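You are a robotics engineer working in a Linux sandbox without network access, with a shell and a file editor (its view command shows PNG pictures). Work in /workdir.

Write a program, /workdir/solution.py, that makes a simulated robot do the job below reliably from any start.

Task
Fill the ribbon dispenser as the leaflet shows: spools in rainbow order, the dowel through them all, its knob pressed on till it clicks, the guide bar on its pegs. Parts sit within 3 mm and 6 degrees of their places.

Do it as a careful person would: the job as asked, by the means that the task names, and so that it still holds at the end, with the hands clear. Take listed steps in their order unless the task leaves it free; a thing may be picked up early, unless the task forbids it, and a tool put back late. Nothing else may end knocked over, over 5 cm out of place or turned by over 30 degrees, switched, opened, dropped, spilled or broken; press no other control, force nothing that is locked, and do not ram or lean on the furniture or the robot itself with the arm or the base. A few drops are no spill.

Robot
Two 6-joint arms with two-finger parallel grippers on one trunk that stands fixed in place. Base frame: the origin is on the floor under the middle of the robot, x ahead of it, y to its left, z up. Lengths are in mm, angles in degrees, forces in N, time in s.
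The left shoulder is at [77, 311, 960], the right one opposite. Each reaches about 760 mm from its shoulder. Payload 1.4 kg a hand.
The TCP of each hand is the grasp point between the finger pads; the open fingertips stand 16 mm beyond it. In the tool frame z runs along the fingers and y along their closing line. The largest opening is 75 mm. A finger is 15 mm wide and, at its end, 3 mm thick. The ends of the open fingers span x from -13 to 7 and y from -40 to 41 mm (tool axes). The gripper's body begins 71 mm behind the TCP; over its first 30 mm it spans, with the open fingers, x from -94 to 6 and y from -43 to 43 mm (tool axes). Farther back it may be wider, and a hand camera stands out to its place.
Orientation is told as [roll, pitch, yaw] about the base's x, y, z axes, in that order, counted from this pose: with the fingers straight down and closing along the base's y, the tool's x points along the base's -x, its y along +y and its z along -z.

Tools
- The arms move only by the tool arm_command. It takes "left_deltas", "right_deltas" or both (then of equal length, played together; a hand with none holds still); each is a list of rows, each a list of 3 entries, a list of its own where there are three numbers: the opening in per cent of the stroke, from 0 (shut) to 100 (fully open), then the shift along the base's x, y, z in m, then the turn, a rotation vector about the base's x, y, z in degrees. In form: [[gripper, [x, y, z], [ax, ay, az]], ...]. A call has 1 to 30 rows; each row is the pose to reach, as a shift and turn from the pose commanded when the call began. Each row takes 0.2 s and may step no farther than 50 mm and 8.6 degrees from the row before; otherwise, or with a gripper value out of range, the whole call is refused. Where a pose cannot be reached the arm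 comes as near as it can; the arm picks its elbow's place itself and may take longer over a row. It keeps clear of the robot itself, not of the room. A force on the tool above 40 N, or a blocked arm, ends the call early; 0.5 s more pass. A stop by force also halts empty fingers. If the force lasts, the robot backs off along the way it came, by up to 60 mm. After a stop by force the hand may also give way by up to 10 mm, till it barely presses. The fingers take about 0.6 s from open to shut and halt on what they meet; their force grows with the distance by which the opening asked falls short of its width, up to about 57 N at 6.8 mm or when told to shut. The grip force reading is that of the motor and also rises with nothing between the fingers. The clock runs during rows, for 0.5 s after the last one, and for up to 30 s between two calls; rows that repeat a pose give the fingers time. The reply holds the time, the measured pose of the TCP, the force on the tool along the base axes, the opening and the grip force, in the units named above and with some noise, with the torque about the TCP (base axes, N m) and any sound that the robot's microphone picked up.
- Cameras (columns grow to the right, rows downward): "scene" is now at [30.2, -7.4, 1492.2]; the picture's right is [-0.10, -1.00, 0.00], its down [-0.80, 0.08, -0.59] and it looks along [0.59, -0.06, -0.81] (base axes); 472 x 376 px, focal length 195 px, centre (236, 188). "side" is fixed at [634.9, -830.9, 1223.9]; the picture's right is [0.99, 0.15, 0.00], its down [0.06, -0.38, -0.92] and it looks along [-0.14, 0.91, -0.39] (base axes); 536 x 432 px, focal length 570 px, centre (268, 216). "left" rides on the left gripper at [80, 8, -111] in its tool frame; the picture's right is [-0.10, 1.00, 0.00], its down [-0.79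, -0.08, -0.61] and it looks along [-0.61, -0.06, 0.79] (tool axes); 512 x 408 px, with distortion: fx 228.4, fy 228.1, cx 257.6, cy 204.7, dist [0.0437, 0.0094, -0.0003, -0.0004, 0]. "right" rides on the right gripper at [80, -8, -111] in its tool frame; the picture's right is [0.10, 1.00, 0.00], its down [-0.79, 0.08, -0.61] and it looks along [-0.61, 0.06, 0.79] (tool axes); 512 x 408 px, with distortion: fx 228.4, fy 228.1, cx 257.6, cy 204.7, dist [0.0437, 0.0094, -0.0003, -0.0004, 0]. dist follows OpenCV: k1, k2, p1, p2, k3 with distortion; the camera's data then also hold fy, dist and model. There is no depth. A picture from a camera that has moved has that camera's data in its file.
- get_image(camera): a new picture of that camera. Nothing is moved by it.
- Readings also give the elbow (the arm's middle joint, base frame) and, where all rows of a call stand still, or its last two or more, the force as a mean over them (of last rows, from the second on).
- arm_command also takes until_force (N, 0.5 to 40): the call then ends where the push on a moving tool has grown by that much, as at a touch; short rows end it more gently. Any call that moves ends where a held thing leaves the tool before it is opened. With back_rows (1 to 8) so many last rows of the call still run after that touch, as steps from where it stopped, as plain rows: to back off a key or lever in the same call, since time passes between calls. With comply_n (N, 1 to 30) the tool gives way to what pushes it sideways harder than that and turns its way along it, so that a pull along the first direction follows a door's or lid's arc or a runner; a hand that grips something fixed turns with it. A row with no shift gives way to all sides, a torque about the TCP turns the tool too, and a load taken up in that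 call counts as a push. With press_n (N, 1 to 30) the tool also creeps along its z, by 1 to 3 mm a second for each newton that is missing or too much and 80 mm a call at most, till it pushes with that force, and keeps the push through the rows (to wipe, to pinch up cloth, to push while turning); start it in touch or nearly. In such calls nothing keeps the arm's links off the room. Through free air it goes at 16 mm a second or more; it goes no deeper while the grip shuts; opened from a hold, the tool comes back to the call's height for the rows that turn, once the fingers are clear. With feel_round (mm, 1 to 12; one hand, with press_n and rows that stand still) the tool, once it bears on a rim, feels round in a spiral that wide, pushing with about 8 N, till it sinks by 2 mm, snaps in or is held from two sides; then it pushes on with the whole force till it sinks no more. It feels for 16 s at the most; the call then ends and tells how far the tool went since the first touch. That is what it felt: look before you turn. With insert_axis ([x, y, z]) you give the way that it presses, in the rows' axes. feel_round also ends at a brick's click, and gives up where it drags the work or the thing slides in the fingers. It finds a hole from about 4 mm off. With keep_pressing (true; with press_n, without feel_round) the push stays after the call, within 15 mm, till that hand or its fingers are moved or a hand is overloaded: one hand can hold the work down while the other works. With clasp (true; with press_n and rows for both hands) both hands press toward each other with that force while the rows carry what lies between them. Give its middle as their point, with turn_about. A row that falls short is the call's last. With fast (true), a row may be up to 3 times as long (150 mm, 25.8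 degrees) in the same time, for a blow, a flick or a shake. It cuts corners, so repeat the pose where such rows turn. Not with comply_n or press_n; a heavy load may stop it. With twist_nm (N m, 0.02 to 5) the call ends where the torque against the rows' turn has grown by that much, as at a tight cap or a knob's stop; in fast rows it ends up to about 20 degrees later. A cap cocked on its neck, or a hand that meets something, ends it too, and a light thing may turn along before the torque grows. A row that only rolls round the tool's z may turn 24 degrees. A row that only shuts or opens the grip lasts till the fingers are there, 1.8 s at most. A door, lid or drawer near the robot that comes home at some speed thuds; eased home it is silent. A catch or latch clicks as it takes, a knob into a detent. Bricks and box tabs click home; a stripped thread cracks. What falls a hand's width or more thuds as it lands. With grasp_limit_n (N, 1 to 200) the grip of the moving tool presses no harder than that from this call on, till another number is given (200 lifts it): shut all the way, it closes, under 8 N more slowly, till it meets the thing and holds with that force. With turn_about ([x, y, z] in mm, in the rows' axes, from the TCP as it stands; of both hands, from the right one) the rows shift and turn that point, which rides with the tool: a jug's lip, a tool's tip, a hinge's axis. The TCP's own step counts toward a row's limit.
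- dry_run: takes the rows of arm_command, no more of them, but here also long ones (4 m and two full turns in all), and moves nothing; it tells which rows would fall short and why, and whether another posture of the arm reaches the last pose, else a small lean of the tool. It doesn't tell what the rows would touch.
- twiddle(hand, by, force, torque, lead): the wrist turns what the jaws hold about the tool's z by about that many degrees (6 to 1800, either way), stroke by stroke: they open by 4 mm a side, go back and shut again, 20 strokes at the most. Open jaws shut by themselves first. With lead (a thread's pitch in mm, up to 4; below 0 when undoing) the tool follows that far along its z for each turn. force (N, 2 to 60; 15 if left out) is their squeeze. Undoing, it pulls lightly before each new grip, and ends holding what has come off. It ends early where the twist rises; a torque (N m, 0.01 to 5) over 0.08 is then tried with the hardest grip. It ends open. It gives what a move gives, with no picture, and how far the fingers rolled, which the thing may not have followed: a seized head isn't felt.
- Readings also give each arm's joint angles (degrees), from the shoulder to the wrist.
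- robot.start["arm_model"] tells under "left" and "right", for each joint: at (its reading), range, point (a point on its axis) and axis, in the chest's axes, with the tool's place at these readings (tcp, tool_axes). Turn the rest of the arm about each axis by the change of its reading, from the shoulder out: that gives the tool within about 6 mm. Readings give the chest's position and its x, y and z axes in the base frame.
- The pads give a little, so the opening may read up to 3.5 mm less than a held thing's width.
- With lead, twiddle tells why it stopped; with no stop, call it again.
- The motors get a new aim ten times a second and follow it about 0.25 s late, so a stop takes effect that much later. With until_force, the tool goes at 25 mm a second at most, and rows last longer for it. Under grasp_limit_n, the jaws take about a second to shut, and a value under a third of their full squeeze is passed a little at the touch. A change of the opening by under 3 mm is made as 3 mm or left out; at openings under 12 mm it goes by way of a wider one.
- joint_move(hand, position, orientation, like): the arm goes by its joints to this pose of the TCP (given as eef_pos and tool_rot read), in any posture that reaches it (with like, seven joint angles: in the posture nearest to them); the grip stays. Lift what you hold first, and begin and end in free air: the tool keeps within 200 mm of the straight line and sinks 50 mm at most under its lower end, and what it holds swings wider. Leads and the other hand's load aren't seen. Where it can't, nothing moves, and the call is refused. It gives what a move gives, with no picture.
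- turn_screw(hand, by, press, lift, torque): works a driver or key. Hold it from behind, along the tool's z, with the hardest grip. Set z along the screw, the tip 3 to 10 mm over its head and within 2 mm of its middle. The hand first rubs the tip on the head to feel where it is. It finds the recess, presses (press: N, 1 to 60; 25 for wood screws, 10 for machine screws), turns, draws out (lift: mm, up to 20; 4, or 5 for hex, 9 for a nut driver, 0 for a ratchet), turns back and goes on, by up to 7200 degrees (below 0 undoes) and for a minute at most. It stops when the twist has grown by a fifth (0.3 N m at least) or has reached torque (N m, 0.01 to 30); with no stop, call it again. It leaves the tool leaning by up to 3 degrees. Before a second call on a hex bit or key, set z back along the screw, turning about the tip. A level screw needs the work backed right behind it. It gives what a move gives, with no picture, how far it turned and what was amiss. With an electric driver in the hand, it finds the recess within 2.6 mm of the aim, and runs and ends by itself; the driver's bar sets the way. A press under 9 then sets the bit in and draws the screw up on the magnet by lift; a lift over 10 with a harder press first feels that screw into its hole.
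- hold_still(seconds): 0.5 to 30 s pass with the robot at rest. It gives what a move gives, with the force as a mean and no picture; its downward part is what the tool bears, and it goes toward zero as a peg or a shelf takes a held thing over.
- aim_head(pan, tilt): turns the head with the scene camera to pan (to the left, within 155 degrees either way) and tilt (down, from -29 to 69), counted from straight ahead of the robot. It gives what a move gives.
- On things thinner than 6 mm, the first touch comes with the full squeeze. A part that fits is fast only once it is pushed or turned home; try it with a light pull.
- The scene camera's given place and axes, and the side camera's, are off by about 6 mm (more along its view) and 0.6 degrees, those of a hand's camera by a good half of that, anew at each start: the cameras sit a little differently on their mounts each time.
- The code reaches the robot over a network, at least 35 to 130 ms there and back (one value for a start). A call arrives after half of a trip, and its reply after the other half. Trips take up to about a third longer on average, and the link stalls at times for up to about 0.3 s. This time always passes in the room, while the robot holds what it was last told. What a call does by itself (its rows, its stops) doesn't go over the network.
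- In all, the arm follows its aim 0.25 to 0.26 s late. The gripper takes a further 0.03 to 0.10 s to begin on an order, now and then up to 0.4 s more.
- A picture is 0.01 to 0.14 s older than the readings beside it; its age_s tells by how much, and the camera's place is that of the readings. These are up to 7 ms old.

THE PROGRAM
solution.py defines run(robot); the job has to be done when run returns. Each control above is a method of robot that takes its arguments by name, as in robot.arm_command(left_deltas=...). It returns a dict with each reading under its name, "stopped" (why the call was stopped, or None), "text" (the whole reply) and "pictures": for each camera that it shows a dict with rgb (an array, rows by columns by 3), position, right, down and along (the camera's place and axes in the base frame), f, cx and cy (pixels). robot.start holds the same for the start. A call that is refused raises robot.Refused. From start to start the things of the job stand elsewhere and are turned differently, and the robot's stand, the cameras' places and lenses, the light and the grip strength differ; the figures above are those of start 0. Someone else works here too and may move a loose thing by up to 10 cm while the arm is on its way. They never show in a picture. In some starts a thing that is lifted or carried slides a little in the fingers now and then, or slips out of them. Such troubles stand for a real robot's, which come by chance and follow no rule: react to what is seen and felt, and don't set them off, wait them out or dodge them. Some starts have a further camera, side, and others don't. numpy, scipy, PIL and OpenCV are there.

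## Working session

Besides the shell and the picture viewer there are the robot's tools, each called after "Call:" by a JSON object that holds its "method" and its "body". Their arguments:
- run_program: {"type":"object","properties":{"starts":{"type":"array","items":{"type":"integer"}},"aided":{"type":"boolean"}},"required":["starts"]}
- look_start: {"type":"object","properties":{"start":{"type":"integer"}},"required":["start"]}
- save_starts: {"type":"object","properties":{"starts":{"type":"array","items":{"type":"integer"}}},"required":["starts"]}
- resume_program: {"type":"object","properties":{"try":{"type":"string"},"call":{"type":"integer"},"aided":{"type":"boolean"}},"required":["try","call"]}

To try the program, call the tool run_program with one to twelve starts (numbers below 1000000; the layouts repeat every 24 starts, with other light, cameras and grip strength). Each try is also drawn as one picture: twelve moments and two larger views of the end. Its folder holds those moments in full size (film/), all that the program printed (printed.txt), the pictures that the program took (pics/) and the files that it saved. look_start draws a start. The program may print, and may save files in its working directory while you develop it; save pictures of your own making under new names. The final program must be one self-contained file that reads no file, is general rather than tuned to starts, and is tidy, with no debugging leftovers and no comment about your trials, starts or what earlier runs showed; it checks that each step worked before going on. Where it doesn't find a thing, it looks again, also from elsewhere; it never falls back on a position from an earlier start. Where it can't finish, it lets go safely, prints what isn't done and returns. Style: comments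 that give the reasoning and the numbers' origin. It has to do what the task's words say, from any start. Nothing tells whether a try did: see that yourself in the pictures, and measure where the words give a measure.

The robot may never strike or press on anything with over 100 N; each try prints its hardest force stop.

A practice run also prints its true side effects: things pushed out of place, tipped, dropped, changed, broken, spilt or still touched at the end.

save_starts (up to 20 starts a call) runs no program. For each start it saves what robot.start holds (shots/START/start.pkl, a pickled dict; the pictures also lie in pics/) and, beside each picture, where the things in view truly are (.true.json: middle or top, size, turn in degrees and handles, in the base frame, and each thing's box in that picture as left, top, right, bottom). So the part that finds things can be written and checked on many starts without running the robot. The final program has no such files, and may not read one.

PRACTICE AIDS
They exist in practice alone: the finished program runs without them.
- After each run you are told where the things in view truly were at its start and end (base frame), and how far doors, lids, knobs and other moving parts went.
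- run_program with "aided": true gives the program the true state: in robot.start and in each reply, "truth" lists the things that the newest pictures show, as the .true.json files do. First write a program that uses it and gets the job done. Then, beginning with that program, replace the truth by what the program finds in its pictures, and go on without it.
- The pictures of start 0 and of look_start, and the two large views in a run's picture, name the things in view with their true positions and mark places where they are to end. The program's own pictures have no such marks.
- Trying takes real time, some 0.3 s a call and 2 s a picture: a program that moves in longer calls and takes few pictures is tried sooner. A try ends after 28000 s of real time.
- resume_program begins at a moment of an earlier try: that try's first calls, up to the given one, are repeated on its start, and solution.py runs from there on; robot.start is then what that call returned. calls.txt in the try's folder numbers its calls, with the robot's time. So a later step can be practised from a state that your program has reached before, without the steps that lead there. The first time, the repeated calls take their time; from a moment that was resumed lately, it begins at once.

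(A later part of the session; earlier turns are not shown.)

```bash
cd /workdir; ls; wc -l s/*.py; awk 'length>120' s/*.py | head; cat build.py; cat s/z_run.py
```

```text
armfit.py
ba.pkl
ba.py
ba2.pkl
build.py
cams.pkl
core.py
crop.py
dev.py
devmodels.py
ed.py
fake.py
find.py
kin0.py
layouts.pkl
lg.sh
mkcp.py
mkfind.py
mont.py
old
pics
plan.py
res.py
rp.py
runs
s
shots
solution.py
src
start0
t.py
t2.py
t3.py
tab.py
top.py
v.py
walls.pkl
x
   192 s/a_base.py
   247 s/b_shapes.py
   131 s/c_picture.py
   537 s/d_world.py
   125 s/e_rig.py
   174 s/f_room.py
   219 s/g_grasps.py
   439 s/h_hands.py
   521 s/i_job.py
    13 s/z_run.py
  2598 total
        """The part laid on each clue, in each way: misfit, lie, pose, place in the camera's frame and its covariance."""
            if enough and misfit < np.interp(sighting.count, (50, 200), (0.33, 0.47)) and sighting.share - misfit > score:
import glob,sys,zlib,base64
args=sys.argv[1:]; cp=[a for a in args if a.endswith('.pkl')]; extra=[a for a in args if a.endswith('.py')]
src=''.join(open(f).read() for f in sorted(glob.glob('/workdir/s/[a-y]_*.py')))
if extra:
    src+=''.join('\n\n'+open(f).read() for f in ['/workdir/x/dev.py']+extra)
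    src+='\nRESUME=%r\n'%(base64.b85encode(zlib.compress(open(cp[0],'rb').read())) if cp else None)
    if cp:
        import pickle; print('resume at call',pickle.load(open(cp[0],'rb'))['n'])
else: src+=open('/workdir/s/z_run.py').read()
open('/workdir/solution.py','w').write(src.rstrip('\n')+'\n'); compile(src,'solution.py','exec'); print(src.count('\n'),'lines')


def run(robot):
    job = Job(robot)
    try:
        job.begin()
        job.fill()
        job.close()
    except Failed as why:
        print(why)
    finally:
        job.retire()
    job.report()
```

```bash
cd /workdir; cat s/i_job.py
```

```text
# ------------------------------------------------------------------------------------------ job

STEPS = [*RAINBOW, 'dowel', 'knob', 'bar']
# How far the dowel is from home when its tip meets the near end plate, and when the shoulder behind
# the tip meets the near and the far one. The knob meets the tip 12 mm from home, the bar its pegs 10.7.
TIP_MEETS, SHOULDER_MEETS = 196, (184, 10)
SINK = 0.5  # the dowel's play in the end plates' holes


class Job(Hands):
    """The leaflet's steps."""

    def __init__(self, robot):
        super().__init__(robot)
        self.pressed_at = []  # the cradle's poses at which the knob has been tried

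    def off_home(self, name):
        """How many mm and degrees a part is from its place in the cradle."""
        place = inv(HOMES[name]) @ self.world.between('cradle', name)
        tilt = angle(place[:3, 0] * (1 if name in ('dowel', 'knob') else np.sign(place[0, 0])), X)
        return norm(place[:3, 3]), max(tilt, angle(place[:3, 2], Z) if name == 'bar' else 0)

    def in_place(self, name):
        """A spool that isn't down in its slot lies on a divider, which is 19 mm higher. A bar that isn't
        on its pegs lies 10 mm higher, or at least as far aside."""
        world = self.world
        if name != 'bar' and world.carrier('knob') == 'cradle':  # it locks the dowel and the spools in
            return True
        if name == 'knob' or name not in world.parts or world.misses[name] or world.carrier(name) in SIDE:
            return False
        if name == 'bar' and (world.between('cradle', name) - HOMES[name])[2, 3] > 2.5:
            return False
        return (np.array(self.off_home(name)) < {'spool': (6, 9), 'dowel': (2.5, 4), 'bar': (5, 4)}[kind(name)]).all()

    def seating(self, hand, turning=0):
        """The rating and the best of the load's like poses in the cradle, for the way in which it is held."""
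        name, grasp = self.world.load(hand), self.planner.present_grasp(hand)
        ratings, seats = self.planner.settings(hand, name, grasp, [OTHER[hand]], 2, turning)
        return ratings[0], seats[0]

    def seat_for(self, hand, turning=0):
        rating, seat = self.seating(hand, turning)
        if rating == -np.inf:
            raise Failed(f'the {self.world.load(hand)} can not be put in as it is held')
        return seat

    def empty_hands(self, but=None):
        """A dowel that is well into the cradle is left there."""
        for hand in SIDE:
            if self.world.load(hand) in (None, but):
                continue
            if self.world.load(hand) == 'dowel' and self.engagement(hand) > 120:
                self.leave_dowel(hand)
            else:
                self.set_down(hand)

    def pick(self, name, putters=tuple(SIDE)):
        """Gets a part into a hand that can put it in, by way of the table if need be. Returns the hand."""
        self.empty_hands(name)
        for _ in range(3):
            hand = self.world.carrier(name)
            if hand not in SIDE:
                hand = self.fetch(name, putters)
            if hand in putters and self.seating(hand)[0] > -np.inf:
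                return hand
            self.set_down(hand, putters)
        raise Failed(f'no grasp serves to put the {name} in')

    def carrying(self, hand, place):
        """The tool's pose that brings its load to a pose in the cradle's frame."""
        return self.world.pose('cradle') @ place @ self.world.between(self.world.load(hand), hand)

    def doubt_in_cradle(self, name, point):
        """The covariance of a part's point along the cradle's axes."""
        world, axes = self.world, self.world.between('cradle', name)[:3, :3]
        return axes @ world.doubt(lambda x: inv(world.pose('cradle', x)) @ world.pose(name, x) @ shift(point)) @ axes.T

    def least_sure(self, name, point):
        """The direction across the dowel's line, in the cradle's axes, along which a part's point is least sure."""
        return np.r_[0, np.linalg.eigh(self.doubt_in_cradle(name, point)[1:, 1:])[1][:, -1]]

    def watch(self, eye, name, point, on_part, on_cradle, busy, anew=False):
        """The idle hand looks at a fit, across the direction in which a point of the part is least sure, or
        anew, across its last line of sight. It stays where it is if that will do, and goes elsewhere if the
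        picture tells nothing. Where it has no good view, the busy hand's own camera helps out."""
        world = self.world
        spreads, axes = np.linalg.eigh(self.doubt_in_cradle(name, point))
        axis, weight = axes[:, -1], np.clip(2 * np.sqrt(spreads[-1]) - 0.8, 0, 1.5)
        if anew:
            axis, weight = unit((apply(inv(world.pose('cradle')), world.camera(eye)[:3, 3]) - BORE) * [0, 1, 1]), 2.5
        axis = world.pose('cradle')[:3, :3] @ axis
        groups = [apply(world.pose(name), on_part), apply(world.pose('cradle'), on_cradle)]
        for staying in (0.45, -0.5, -1):
            def liking(q, rays):
                way = norm(q - world.q[eye])
                return staying * (way < 1 + 20 * (staying < 0)) - way / 800 - weight * (rays @ axis) ** 2

            q, worth = self.viewpoint(eye, groups, 190, liking, busy)
            self.travel(eye, q)
            cameras = [eye, OTHER[eye]] if worth < 0.3 else [eye]
            seen = [self.study(self.rig.picture(hand), ('cradle', name)) for hand in cameras]
            if 'cradle' in set.union(*seen):
                return
        self.confirm('cradle', False)

    # The spools.

    def lay_spool(self, name):
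        world, hand = self.world, self.pick(name)
        seat = self.seat_for(hand)
        # On the way down it keeps to the middle between the end plate and its neighbours.
        slot = seat[0, 3]
        walls = [-PLATE[0] - 11.1, PLATE[0] + 11.1] + [HOMES[spool][0, 3] for spool in RAINBOW if self.in_place(spool)]
        left, right = (min([34] + [side * (wall - slot) for wall in walls if side * (wall - slot) > 0])
                       for side in (-1, 1))
        aside = (right - left) / 2

        def goal(x=aside, z=BORE[2] + 64):
            return self.carrying(hand, moved(seat, [x, 0, z - seat[2, 3]]))

        self.approach(hand, 'cradle', goal)
        seat = self.seat_for(hand, 0.01)  # now that the grip has been seen
        if norm(turn_of(inv(world.tool(hand)) @ goal())) > 20:
            self.come(hand, goal())
        self.slide(hand, goal(aside, BORE[2] + 25))
        self.look(hand, 'cradle', name)
        if abs(aside) > 1:
            self.slide(hand, goal(0, BORE[2] + 24))
        # Held up more than 13 mm short, it rides on a divider. Lower down it is in its slot, wedged by a
        # degree or two of tilt, and drops home when it is let go.
        for stroke in (5, 8, 0):
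            self.slide(hand, goal(0, seat[2, 3]), 8, 30)
            height = world.between('cradle', name)[2, 3]
            if height < BORE[2] + 13:
                break
            if not stroke:
                raise Failed(f'the {name} spool did not go down into its slot')
            self.rub(hand, goal(0, height), 0 * X, -0.5 * Z, stroke * X, (0, 0))
        drop = (HOMES[name] - world.between('cradle', name))[2, 3]
        world.put(name, 'cradle', moved(world.pose(name), drop * Z), spread(2, 4))
        world.nudge('cradle', 1, 0.5)
        self.release(hand, name, 7)

    # The dowel.

    def dowel_out(self):
        """How far the dowel still has to go."""
        return self.world.between('cradle', 'dowel')[0, 3] - HOMES['dowel'][0, 3]

    def pin_dowel(self):
        """The holes that the dowel has entered leave it only so much play."""
        world, out = self.world, self.dowel_out()
        for x, entered in zip((87, -87), SHOULDER_MEETS):
            def in_hole(state):
                dowel = inv(world.pose('cradle', state)) @ world.pose('dowel', state)
                return shift(-BORE) @ dowel @ shift((x - 102 - out) * X)

            if out < entered + 9:
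                world.pin(in_hole, [1000] + [0.5 if out < entered - 2 else 1.2] * 2)

    def watch_dowel(self, hand, seat, to, anew=False):
        """Looks at the dowel from where the idle hand won't be in the way till it is `to` from home.
        Returns how far out it is."""
        world, out = self.world, self.dowel_out()
        outside = np.outer([1, 0.8, 0.4], -np.clip(out + 5, 14, 204) * X) + 5 * seat[2, :3]
        busy = [world.readings_for(hand, self.carrying(hand, moved(seat, at * X))) for at in (out, to)]
        tops = [[87, 11, 68], [30, 11, 65], [-20, 11, 65]]
        self.watch(OTHER[hand], 'dowel', DOWEL_TIP * X * (out > TIP_MEETS - 3), outside, tops, busy, anew)
        self.pin_dowel()
        return self.dowel_out()

    def start_dowel(self, hand):
        """Puts the tip into the near end plate, where it has 1.5 mm of play all round. If a plain poke misses,
        the fit is looked at from elsewhere, and the tip feels for the hole with less than slides the cradle."""
        world, seat, tip = self.world, self.seat_for(hand), DOWEL_TIP * X

        def goal(out, up=0):
            return self.carrying(hand, moved(seat, [out, 0, up]))

        self.look(hand, 'dowel')
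        self.come(hand, goal(230, 30))
        self.look(hand, 'dowel')
        self.watch_dowel(hand, seat, 200)
        for tried in range(4):
            self.slide(hand, goal(TIP_MEETS + 10), 12, 12)
            for looks in range(3):
                self.look(hand, 'dowel')
                self.watch_dowel(hand, seat, 170, tried > 0 and looks == 0)
                if np.trace(self.doubt_in_cradle('dowel', tip)[1:, 1:]) < 0.9 ** 2:
                    break
            self.slide(hand, goal(TIP_MEETS + 5), 4)
            if tried:
                stroke = apply(turn(90 * (tried - 1) * X), 7 * self.least_sure('dowel', tip))
                self.rub(hand, goal(TIP_MEETS), tip, -0.5 * X, stroke, (0, 1.8, -1.8))
            else:
                self.trim(hand, goal(TIP_MEETS + 5), apply(world.between(hand, 'dowel'), [tip]), 1.5)
            self.slide(hand, goal(TIP_MEETS - 7), 3, 15)
            world.add_doubt('cradle', spread([3, 1.5, 0], [0, 0, 1.5]))
            if self.watch_dowel(hand, seat, 130) < TIP_MEETS - 3:
                return
            world.add_doubt('dowel', spread(0.5, 1))
        raise Failed('the tip did not find the hole')

    def work_in(self, hand, catch, centring):
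        """Works the dowel's square shoulder past the edge that it meets at `catch`. The cradle slides at under 1 N,
        so a plain push would only shove it. A sway that dies away leaves the cradle in line with the dowel;
        then a slow nod under a light push finds the height."""
        before, grip = (catch + 2.5 - self.dowel_out()) * X, self.world.between('dowel', hand)[:3, 3]
        sways = [(2, row(before, (-1) ** i * sway * Z)) for i, sway in enumerate(np.arange(2.4, 0.7, -0.2))] * centring
        nod = [(count, row(before - by * X, tilt * Y, -0.5 * X))
               for count, by, tilt in ((4, 2.5, -1.2), (11, 4, 1.2), (11, 5.5, -1.2), (3, 7, 0))]
        rows, start = course(row(), [(2, row(before)), *sways, (2, row(before)), *nod]), self.world.tool(hand)
        for part in np.split(rows, [-29]):
            self.feel(hand, start, grip, part)

    def push_dowel(self, hand, end):
        """Pushes it in by stages till it is `end` from home. After each stage a look tells whether the
        dowel went in or took the cradle along."""
        world, (near, far) = self.world, SHOULDER_MEETS
        seat = HOMES['dowel'] @ turn(twist_of(world.between('cradle', 'dowel'))[3] * X)
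        stages = (near - 6, near), (125, None), (75, None), (26, None), (far + 5, None), (far - 6, far), (0, None)
        for to, catch in stages:
            to = max(to, end)
            for tried in itertools.count():
                before = self.dowel_out()
                if before < to + (4.5 if to else 1.5):
                    break
                if tried == (4 if catch else 2):
                    if self.engagement(hand) > 120:  # a new grip is free of the twist that may jam it
                        self.leave_dowel(hand)
                    raise Failed(f'the dowel is stuck {before:.0f} mm short')
                if catch or tried:
                    self.work_in(hand, catch or before, bool(catch))
                else:
                    goal = self.carrying(hand, moved(seat, (to or -1) * X))
                    self.slide(hand, goal, min(2 + (before - to) / 8, 8), 15)
                world.add_doubt('cradle', spread([2 + (before - to) / 5, 1.5, 0], [0, 0, 1.5]))
                self.watch_dowel(hand, seat, max(to - 60, 0))

    def leave_dowel(self, hand):
        """Let go, it sinks by its play in the holes."""
        world, out = self.world, self.dowel_out()
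        place = world.pose('cradle') @ moved(HOMES['dowel'], [out, 0, -SINK])
        world.put('dowel', 'cradle', place, spread([1.5, 0.3, 0.3], 0.15 if out < 9 else 1))
        self.let_go(hand, world.opening[hand] + 10)
        self.look(hand, 'dowel')

    def grip_dowel(self, hands, choices, push=0):
        """Grips the dowel that lies in the cradle, fit for a push, by the first choice that serves.
        A choice is some grasps and the motions that are to follow. Returns the hand."""
        world, force = self.world, -push * self.world.pose('cradle')[:3, 0]
        for ease, (grasps, then) in itertools.product(EASES, choices):
            options = []
            for hand in hands:
                ignore = [] if push else [OTHER[hand]]
                ratings, poses = self.planner.takings(hand, 'dowel', grasps, ignore, then, force, ease)
                ratings = ratings - grasps.costs
                options.append((ratings.max(), hand, poses[ratings.argmax()]))
            rating, hand, grasp = max(options, key=lambda option: option[0])
            if rating > -np.inf:
                break
        else:
            self.inspect('dowel')  # it may lie otherwise than is thought
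            raise Failed('no grasp for the dowel in the cradle')
        if not push:
            self.park(OTHER[hand])
        self.close_on(hand, 'dowel', grasps.width, grasp, ease)
        self.hold(hand, 'dowel')
        world.nudge('cradle', 1.5, 1.5)
        self.look(hand, 'cradle')
        self.pin_dowel()
        return hand

    def thread_dowel(self, name):
        """Goes on from wherever the dowel is. Where the fingers that brought it would meet the end plate,
        it is left sticking out, and the next round takes it by its head, or else nearer to that."""
        world, hand = self.world, self.world.carrier(name)
        if hand == 'cradle':
            self.empty_hands()
            self.locate(name)
            gains = [(grasps, self.dowel_out() - self.planner.shortfall(grasps).min()) for grasps in GRASPS[name]]
            hand = self.grip_dowel(SIDE, [(grasps, [(shift(-gain * world.pose('cradle')[:3, 0]), [])])
                                          for grasps, gain in gains if grasps is HEAD or gain > 20])
        elif hand not in SIDE or not self.engagement(hand) or self.dowel_out() > TIP_MEETS - 3:
            hand = self.pick(name)
            self.start_dowel(hand)
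        short = self.planner.shortfall(self.planner.present_grasp(hand))[0]
        self.push_dowel(hand, max(short, 26) if short > 3 else 0)
        self.leave_dowel(hand)

    def swing(self, target):
        """Slides the cradle over the table to a pose, by the dowel's head."""
        world = self.world
        self.empty_hands()
        way = arc(world.pose('cradle'), target, 8)
        if self.planner.bar_in_way(way):
            self.set_down(self.fetch('bar', SIDE), SIDE, way)
        hand = self.grip_dowel(SIDE, [(HEAD, [(T @ inv(way[0]), ['cradle']) for T in way[[3, 7]]])])
        held = world.between('cradle', hand)
        try:
            # The joints trail by 7 mm under the drag; the hand then goes back to where the cradle has got to.
            path = self.path_through(hand, arc(world.pose('cradle'), target, 20) @ held)
            self.go(hand, paced(hand, path, 8, 2.5), 30)
            self.rig.relax(hand)
        finally:
            T = world.tool(hand) @ inv(held)
            flat = turn(turn_of(T) * Z, [*T[:2, 3], TABLE_Z])
            world.put('cradle', 'table', flat, spread([3, 3, 0.05], [0.02, 0.02, 3]))
            self.room.admit('cradle')
            self.look(hand, 'cradle')
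            self.leave_dowel(hand)
        self.confirm('cradle', self.inspect('cradle'))

    # The knob.

    def knob_out(self, hand):
        """How far the knob still has to go; more than 4 mm aside, it has slipped past the tip.
        Each hand sees how its part stands to the cradle."""
        self.look(hand, 'knob', 'cradle')
        self.look(OTHER[hand], 'cradle')
        off = self.world.between('dowel', 'knob')[:3, 3] + 204 * X
        return abs(off[0]) + 2 * max(norm(off[1:]) - 4, 0)

    def squeeze(self, hand, force):
        """Both hands push toward each other and ease off again. That takes one call, since an arm that still
        presses hard at a call's end counts as blocked."""
        count, push = int(force / 2) + 2, row(push=force * X)
        self.feel_through(hand, self.world.tool(hand), 10 * X, [(count, push), (2, push), (count // 2 + 1, row())])

    def clicked(self):
        return 'snap' in self.rig.heard or 'click' in self.rig.heard

    def slip_knob_on(self, hand, goal):
        """Once on the tip the knob goes to within 7 mm of home under 3 N and a wobble; off it, it stays 12 mm out."""
        world, phases = self.world, np.arange(16) * np.pi / 4
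        wobble = course(row(3 * X, push=1.5 * X), [(16, row(6 * X, push=3 * X)), (3, row(6 * X))])
        wobble[:16, 4:6] = np.linspace(3, 1, 16)[:, None] * np.c_[np.cos(phases), np.sin(phases)]
        for aside in (0, 0, 2.5, -2.5, 4.5, -4.5):
            self.slide(hand, goal(18), 4, 15)
            self.look(hand, 'knob', 'cradle')
            self.pin_dowel()
            touching = goal(12, 0, aside)
            self.hook(hand, touching, 10 * X, 1.2 * X, -Z)
            self.feel(hand, touching, 10 * X, wobble)
            world.nudge('cradle', 1, 0.5)
            if self.knob_out(hand) < 8.5:
                return
            world.nudge('knob', 1, 2)
        raise Failed('the knob did not find the tip')

    def press_knob(self, name):
        """One hand holds the dowel's head, which would else slide out, and the other presses."""
        world = self.world
        hand, place = self.planner.pressing(self.pressed_at)
        self.pressed_at.append(place)
        if not np.allclose(place, world.pose('cradle')):
            self.swing(place)
        if self.dowel_out() > 3.5:
            self.fit('dowel')
        other, seat = OTHER[hand], self.seat_for(self.pick(name, [hand]))

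        def goal(out, up=0, aside=0):
            return self.carrying(hand, moved(seat, [-out, aside, up - SINK]))

        self.approach(hand, 'cradle', lambda: goal(40, 25))
        self.slide(hand, goal(26))
        self.look(hand, name)
        for _ in range(3):
            on_knob, on_cradle = [12 * X, 7 * X + 11 * seat[2, :3]], [[-102, 11, 41], [-87, 11, 68], [-30, 11, 65]]
            self.watch(other, name, 10 * X, on_knob, on_cradle, [])
            if (doubt := np.sqrt(np.trace(self.doubt_in_cradle(name, 10 * X)))) < 0.7:
                break
        if doubt > 2:
            raise Failed('it can not be seen how the knob is held')
        self.grip_dowel([other], [(HEAD, [])], PRESS)
        try:
            self.look(hand, name)
            self.rig.heard = ''
            self.slip_knob_on(hand, goal)
            for force in (PRESS, 1.25 * PRESS, 1.5 * PRESS):
                if not self.clicked():
                    self.squeeze(hand, force)
            if not self.clicked() and self.knob_out(hand) > 3:
                raise Failed('the knob does not go home')
            world.put(name, 'cradle', world.pose('cradle') @ HOMES[name], spread(1.5, 2))
            self.let_go(hand, 32)
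        finally:
            self.withdraw(hand)
            world.nudge('cradle', 2, 1)
            self.look(other, 'cradle')
            self.leave_dowel(other)

    # The bar.

    def hang_bar(self, hand, touching):
        """Its top tilts away from the spools. A rocking that dies away then works both holes down."""
        rocking = [(2, row(-(3 + i / 2) * Z, (-1) ** i * (1 - i / 10) * np.array([3, 0.7, 0.7]), -1.5 * Z))
                   for i in range(8)]
        self.hook(hand, touching, -10 * Z, -1.2 * Z, Y)
        self.feel(hand, touching, -10 * Z, course(row(2 * (Y - Z), push=-1.5 * Z), rocking + [(3, row(-6 * Z))]))

    def set_bar(self, name):
        world, hand = self.world, self.pick(name)
        seat, holes = self.seat_for(hand), np.array([[-70, 0, 0], [70, 0, 0]])

        def goal(up, aside=0):
            return self.carrying(hand, moved(seat, [aside, 0, up]))

        def height():
            on_bar, on_cradle = [[x, 0, 10] for x in (-80, -50, 50, 80)], [[x, 11, 68] for x in (-87, 0, 87)]
            self.watch(OTHER[hand], name, holes[0], on_bar, on_cradle, [world.readings_for(hand, goal(0))])
            return (world.between('cradle', name) - HOMES[name])[2, 3]

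        self.approach(hand, 'cradle', lambda: goal(60))
        self.slide(hand, goal(16))
        for _ in range(3):
            self.look(hand, name)
            height()
            if np.trace(self.doubt_in_cradle(name, holes[0])) < 0.6 ** 2:
                break
        for aside in (0, 0, 2.5, -2.5, 4, -4):
            self.slide(hand, goal(15), 3, 15)
            self.look(hand, name)
            self.hang_bar(hand, goal(10.7, aside))
            world.nudge('cradle', 2, 1)
            self.look(hand, name)
            if height() < 8:
                break
        else:
            raise Failed('the bar did not find its pegs')
        self.slide(hand, goal(-2), 2, 15)
        world.put(name, 'cradle', world.pose(name), spread(1.5, 2))
        world.nudge('cradle', 2, 1)
        self.release(hand, name, 9)

    # The whole.

    def stand_back(self):
        for hand in [*SIDE] * 2:
            with contextlib.suppress(Failed):
                if not self.world.load(hand):
                    self.park(hand)

    def persist(self, what, step, done, rounds=8):
        """Repeats a step till it has worked. Each round starts from what is known then, and from the third on
        with the empty hands out of the way. A grip that has failed twice is given up for a new one."""
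        for tried in range(rounds):
            if done():
                return
            if tried > 1:
                self.stand_back()
            try:
                self.locate('cradle')
                if tried and tried % 2 == 0:
                    self.empty_hands()
                step()
            except Failed as why:
                print(f'{what}: {why}')
        if not done():
            raise Failed(f'{what}: given up')

    def fit(self, name):
        ways = {'spool': self.lay_spool, 'dowel': self.thread_dowel, 'knob': self.press_knob, 'bar': self.set_bar}

        def step():
            self.locate(name)
            if not self.in_place(name):
                ways[kind(name)](name)

        self.persist(name, step, lambda: self.in_place(name))
        if name in RAINBOW:
            self.world.put(name, 'cradle', self.world.pose('cradle') @ HOMES[name], spread([0.6, 0.3, 0.3], 1.5))

    def review(self, names):
        """Looks at the parts till each has been seen or missed."""
        while names:
            if not self.inspect(names[len(names) // 2]):
                self.world.misses[names[len(names) // 2]] = 1
            names = [name for name in names if name not in self.seen and not self.world.misses[name]]

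    def begin(self):
        for picture in list(self.rig.pictures.values()):
            self.study(picture)
        self.persist('the parts', lambda: self.search(list(SHAPES)), lambda: all(map(self.world.knows, SHAPES)))

    def fill(self):
        """The dowel will lock the spools in, so they are looked over once more when all six are laid."""
        for name in RAINBOW:
            self.fit(name)
        with contextlib.suppress(Failed):
            self.review(RAINBOW)
        for name in RAINBOW:
            self.fit(name)

    def close(self):
        stood = self.world.pose('cradle')
        self.fit('dowel')
        self.fit('knob')
        try:  # to well within the 50 mm and 30 degrees that a thing may end from its place
            self.persist('moving the cradle back', lambda: self.swing(stood),
                         lambda: alike(stood, self.world.pose('cradle'), 35, 20), 3)
        except Failed as why:
            print(why)
        self.fit('bar')

    def retire(self):
        """Puts down what is still held and takes both hands away."""
        for _ in range(2):
            with contextlib.suppress(Failed):
                self.empty_hands()
        for hand in SIDE:
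            with contextlib.suppress(Failed):
                if self.world.load(hand):
                    self.lower(hand)
        self.stand_back()

    def report(self):
        undone = [name for name in STEPS if not self.in_place(name)]
        if 'knob' not in undone and not self.clicked():
            undone.append('knob (it is on, but no click was heard)')
        print('Not done: ' + ', '.join(undone) if undone else 'The dispenser is filled.')
```

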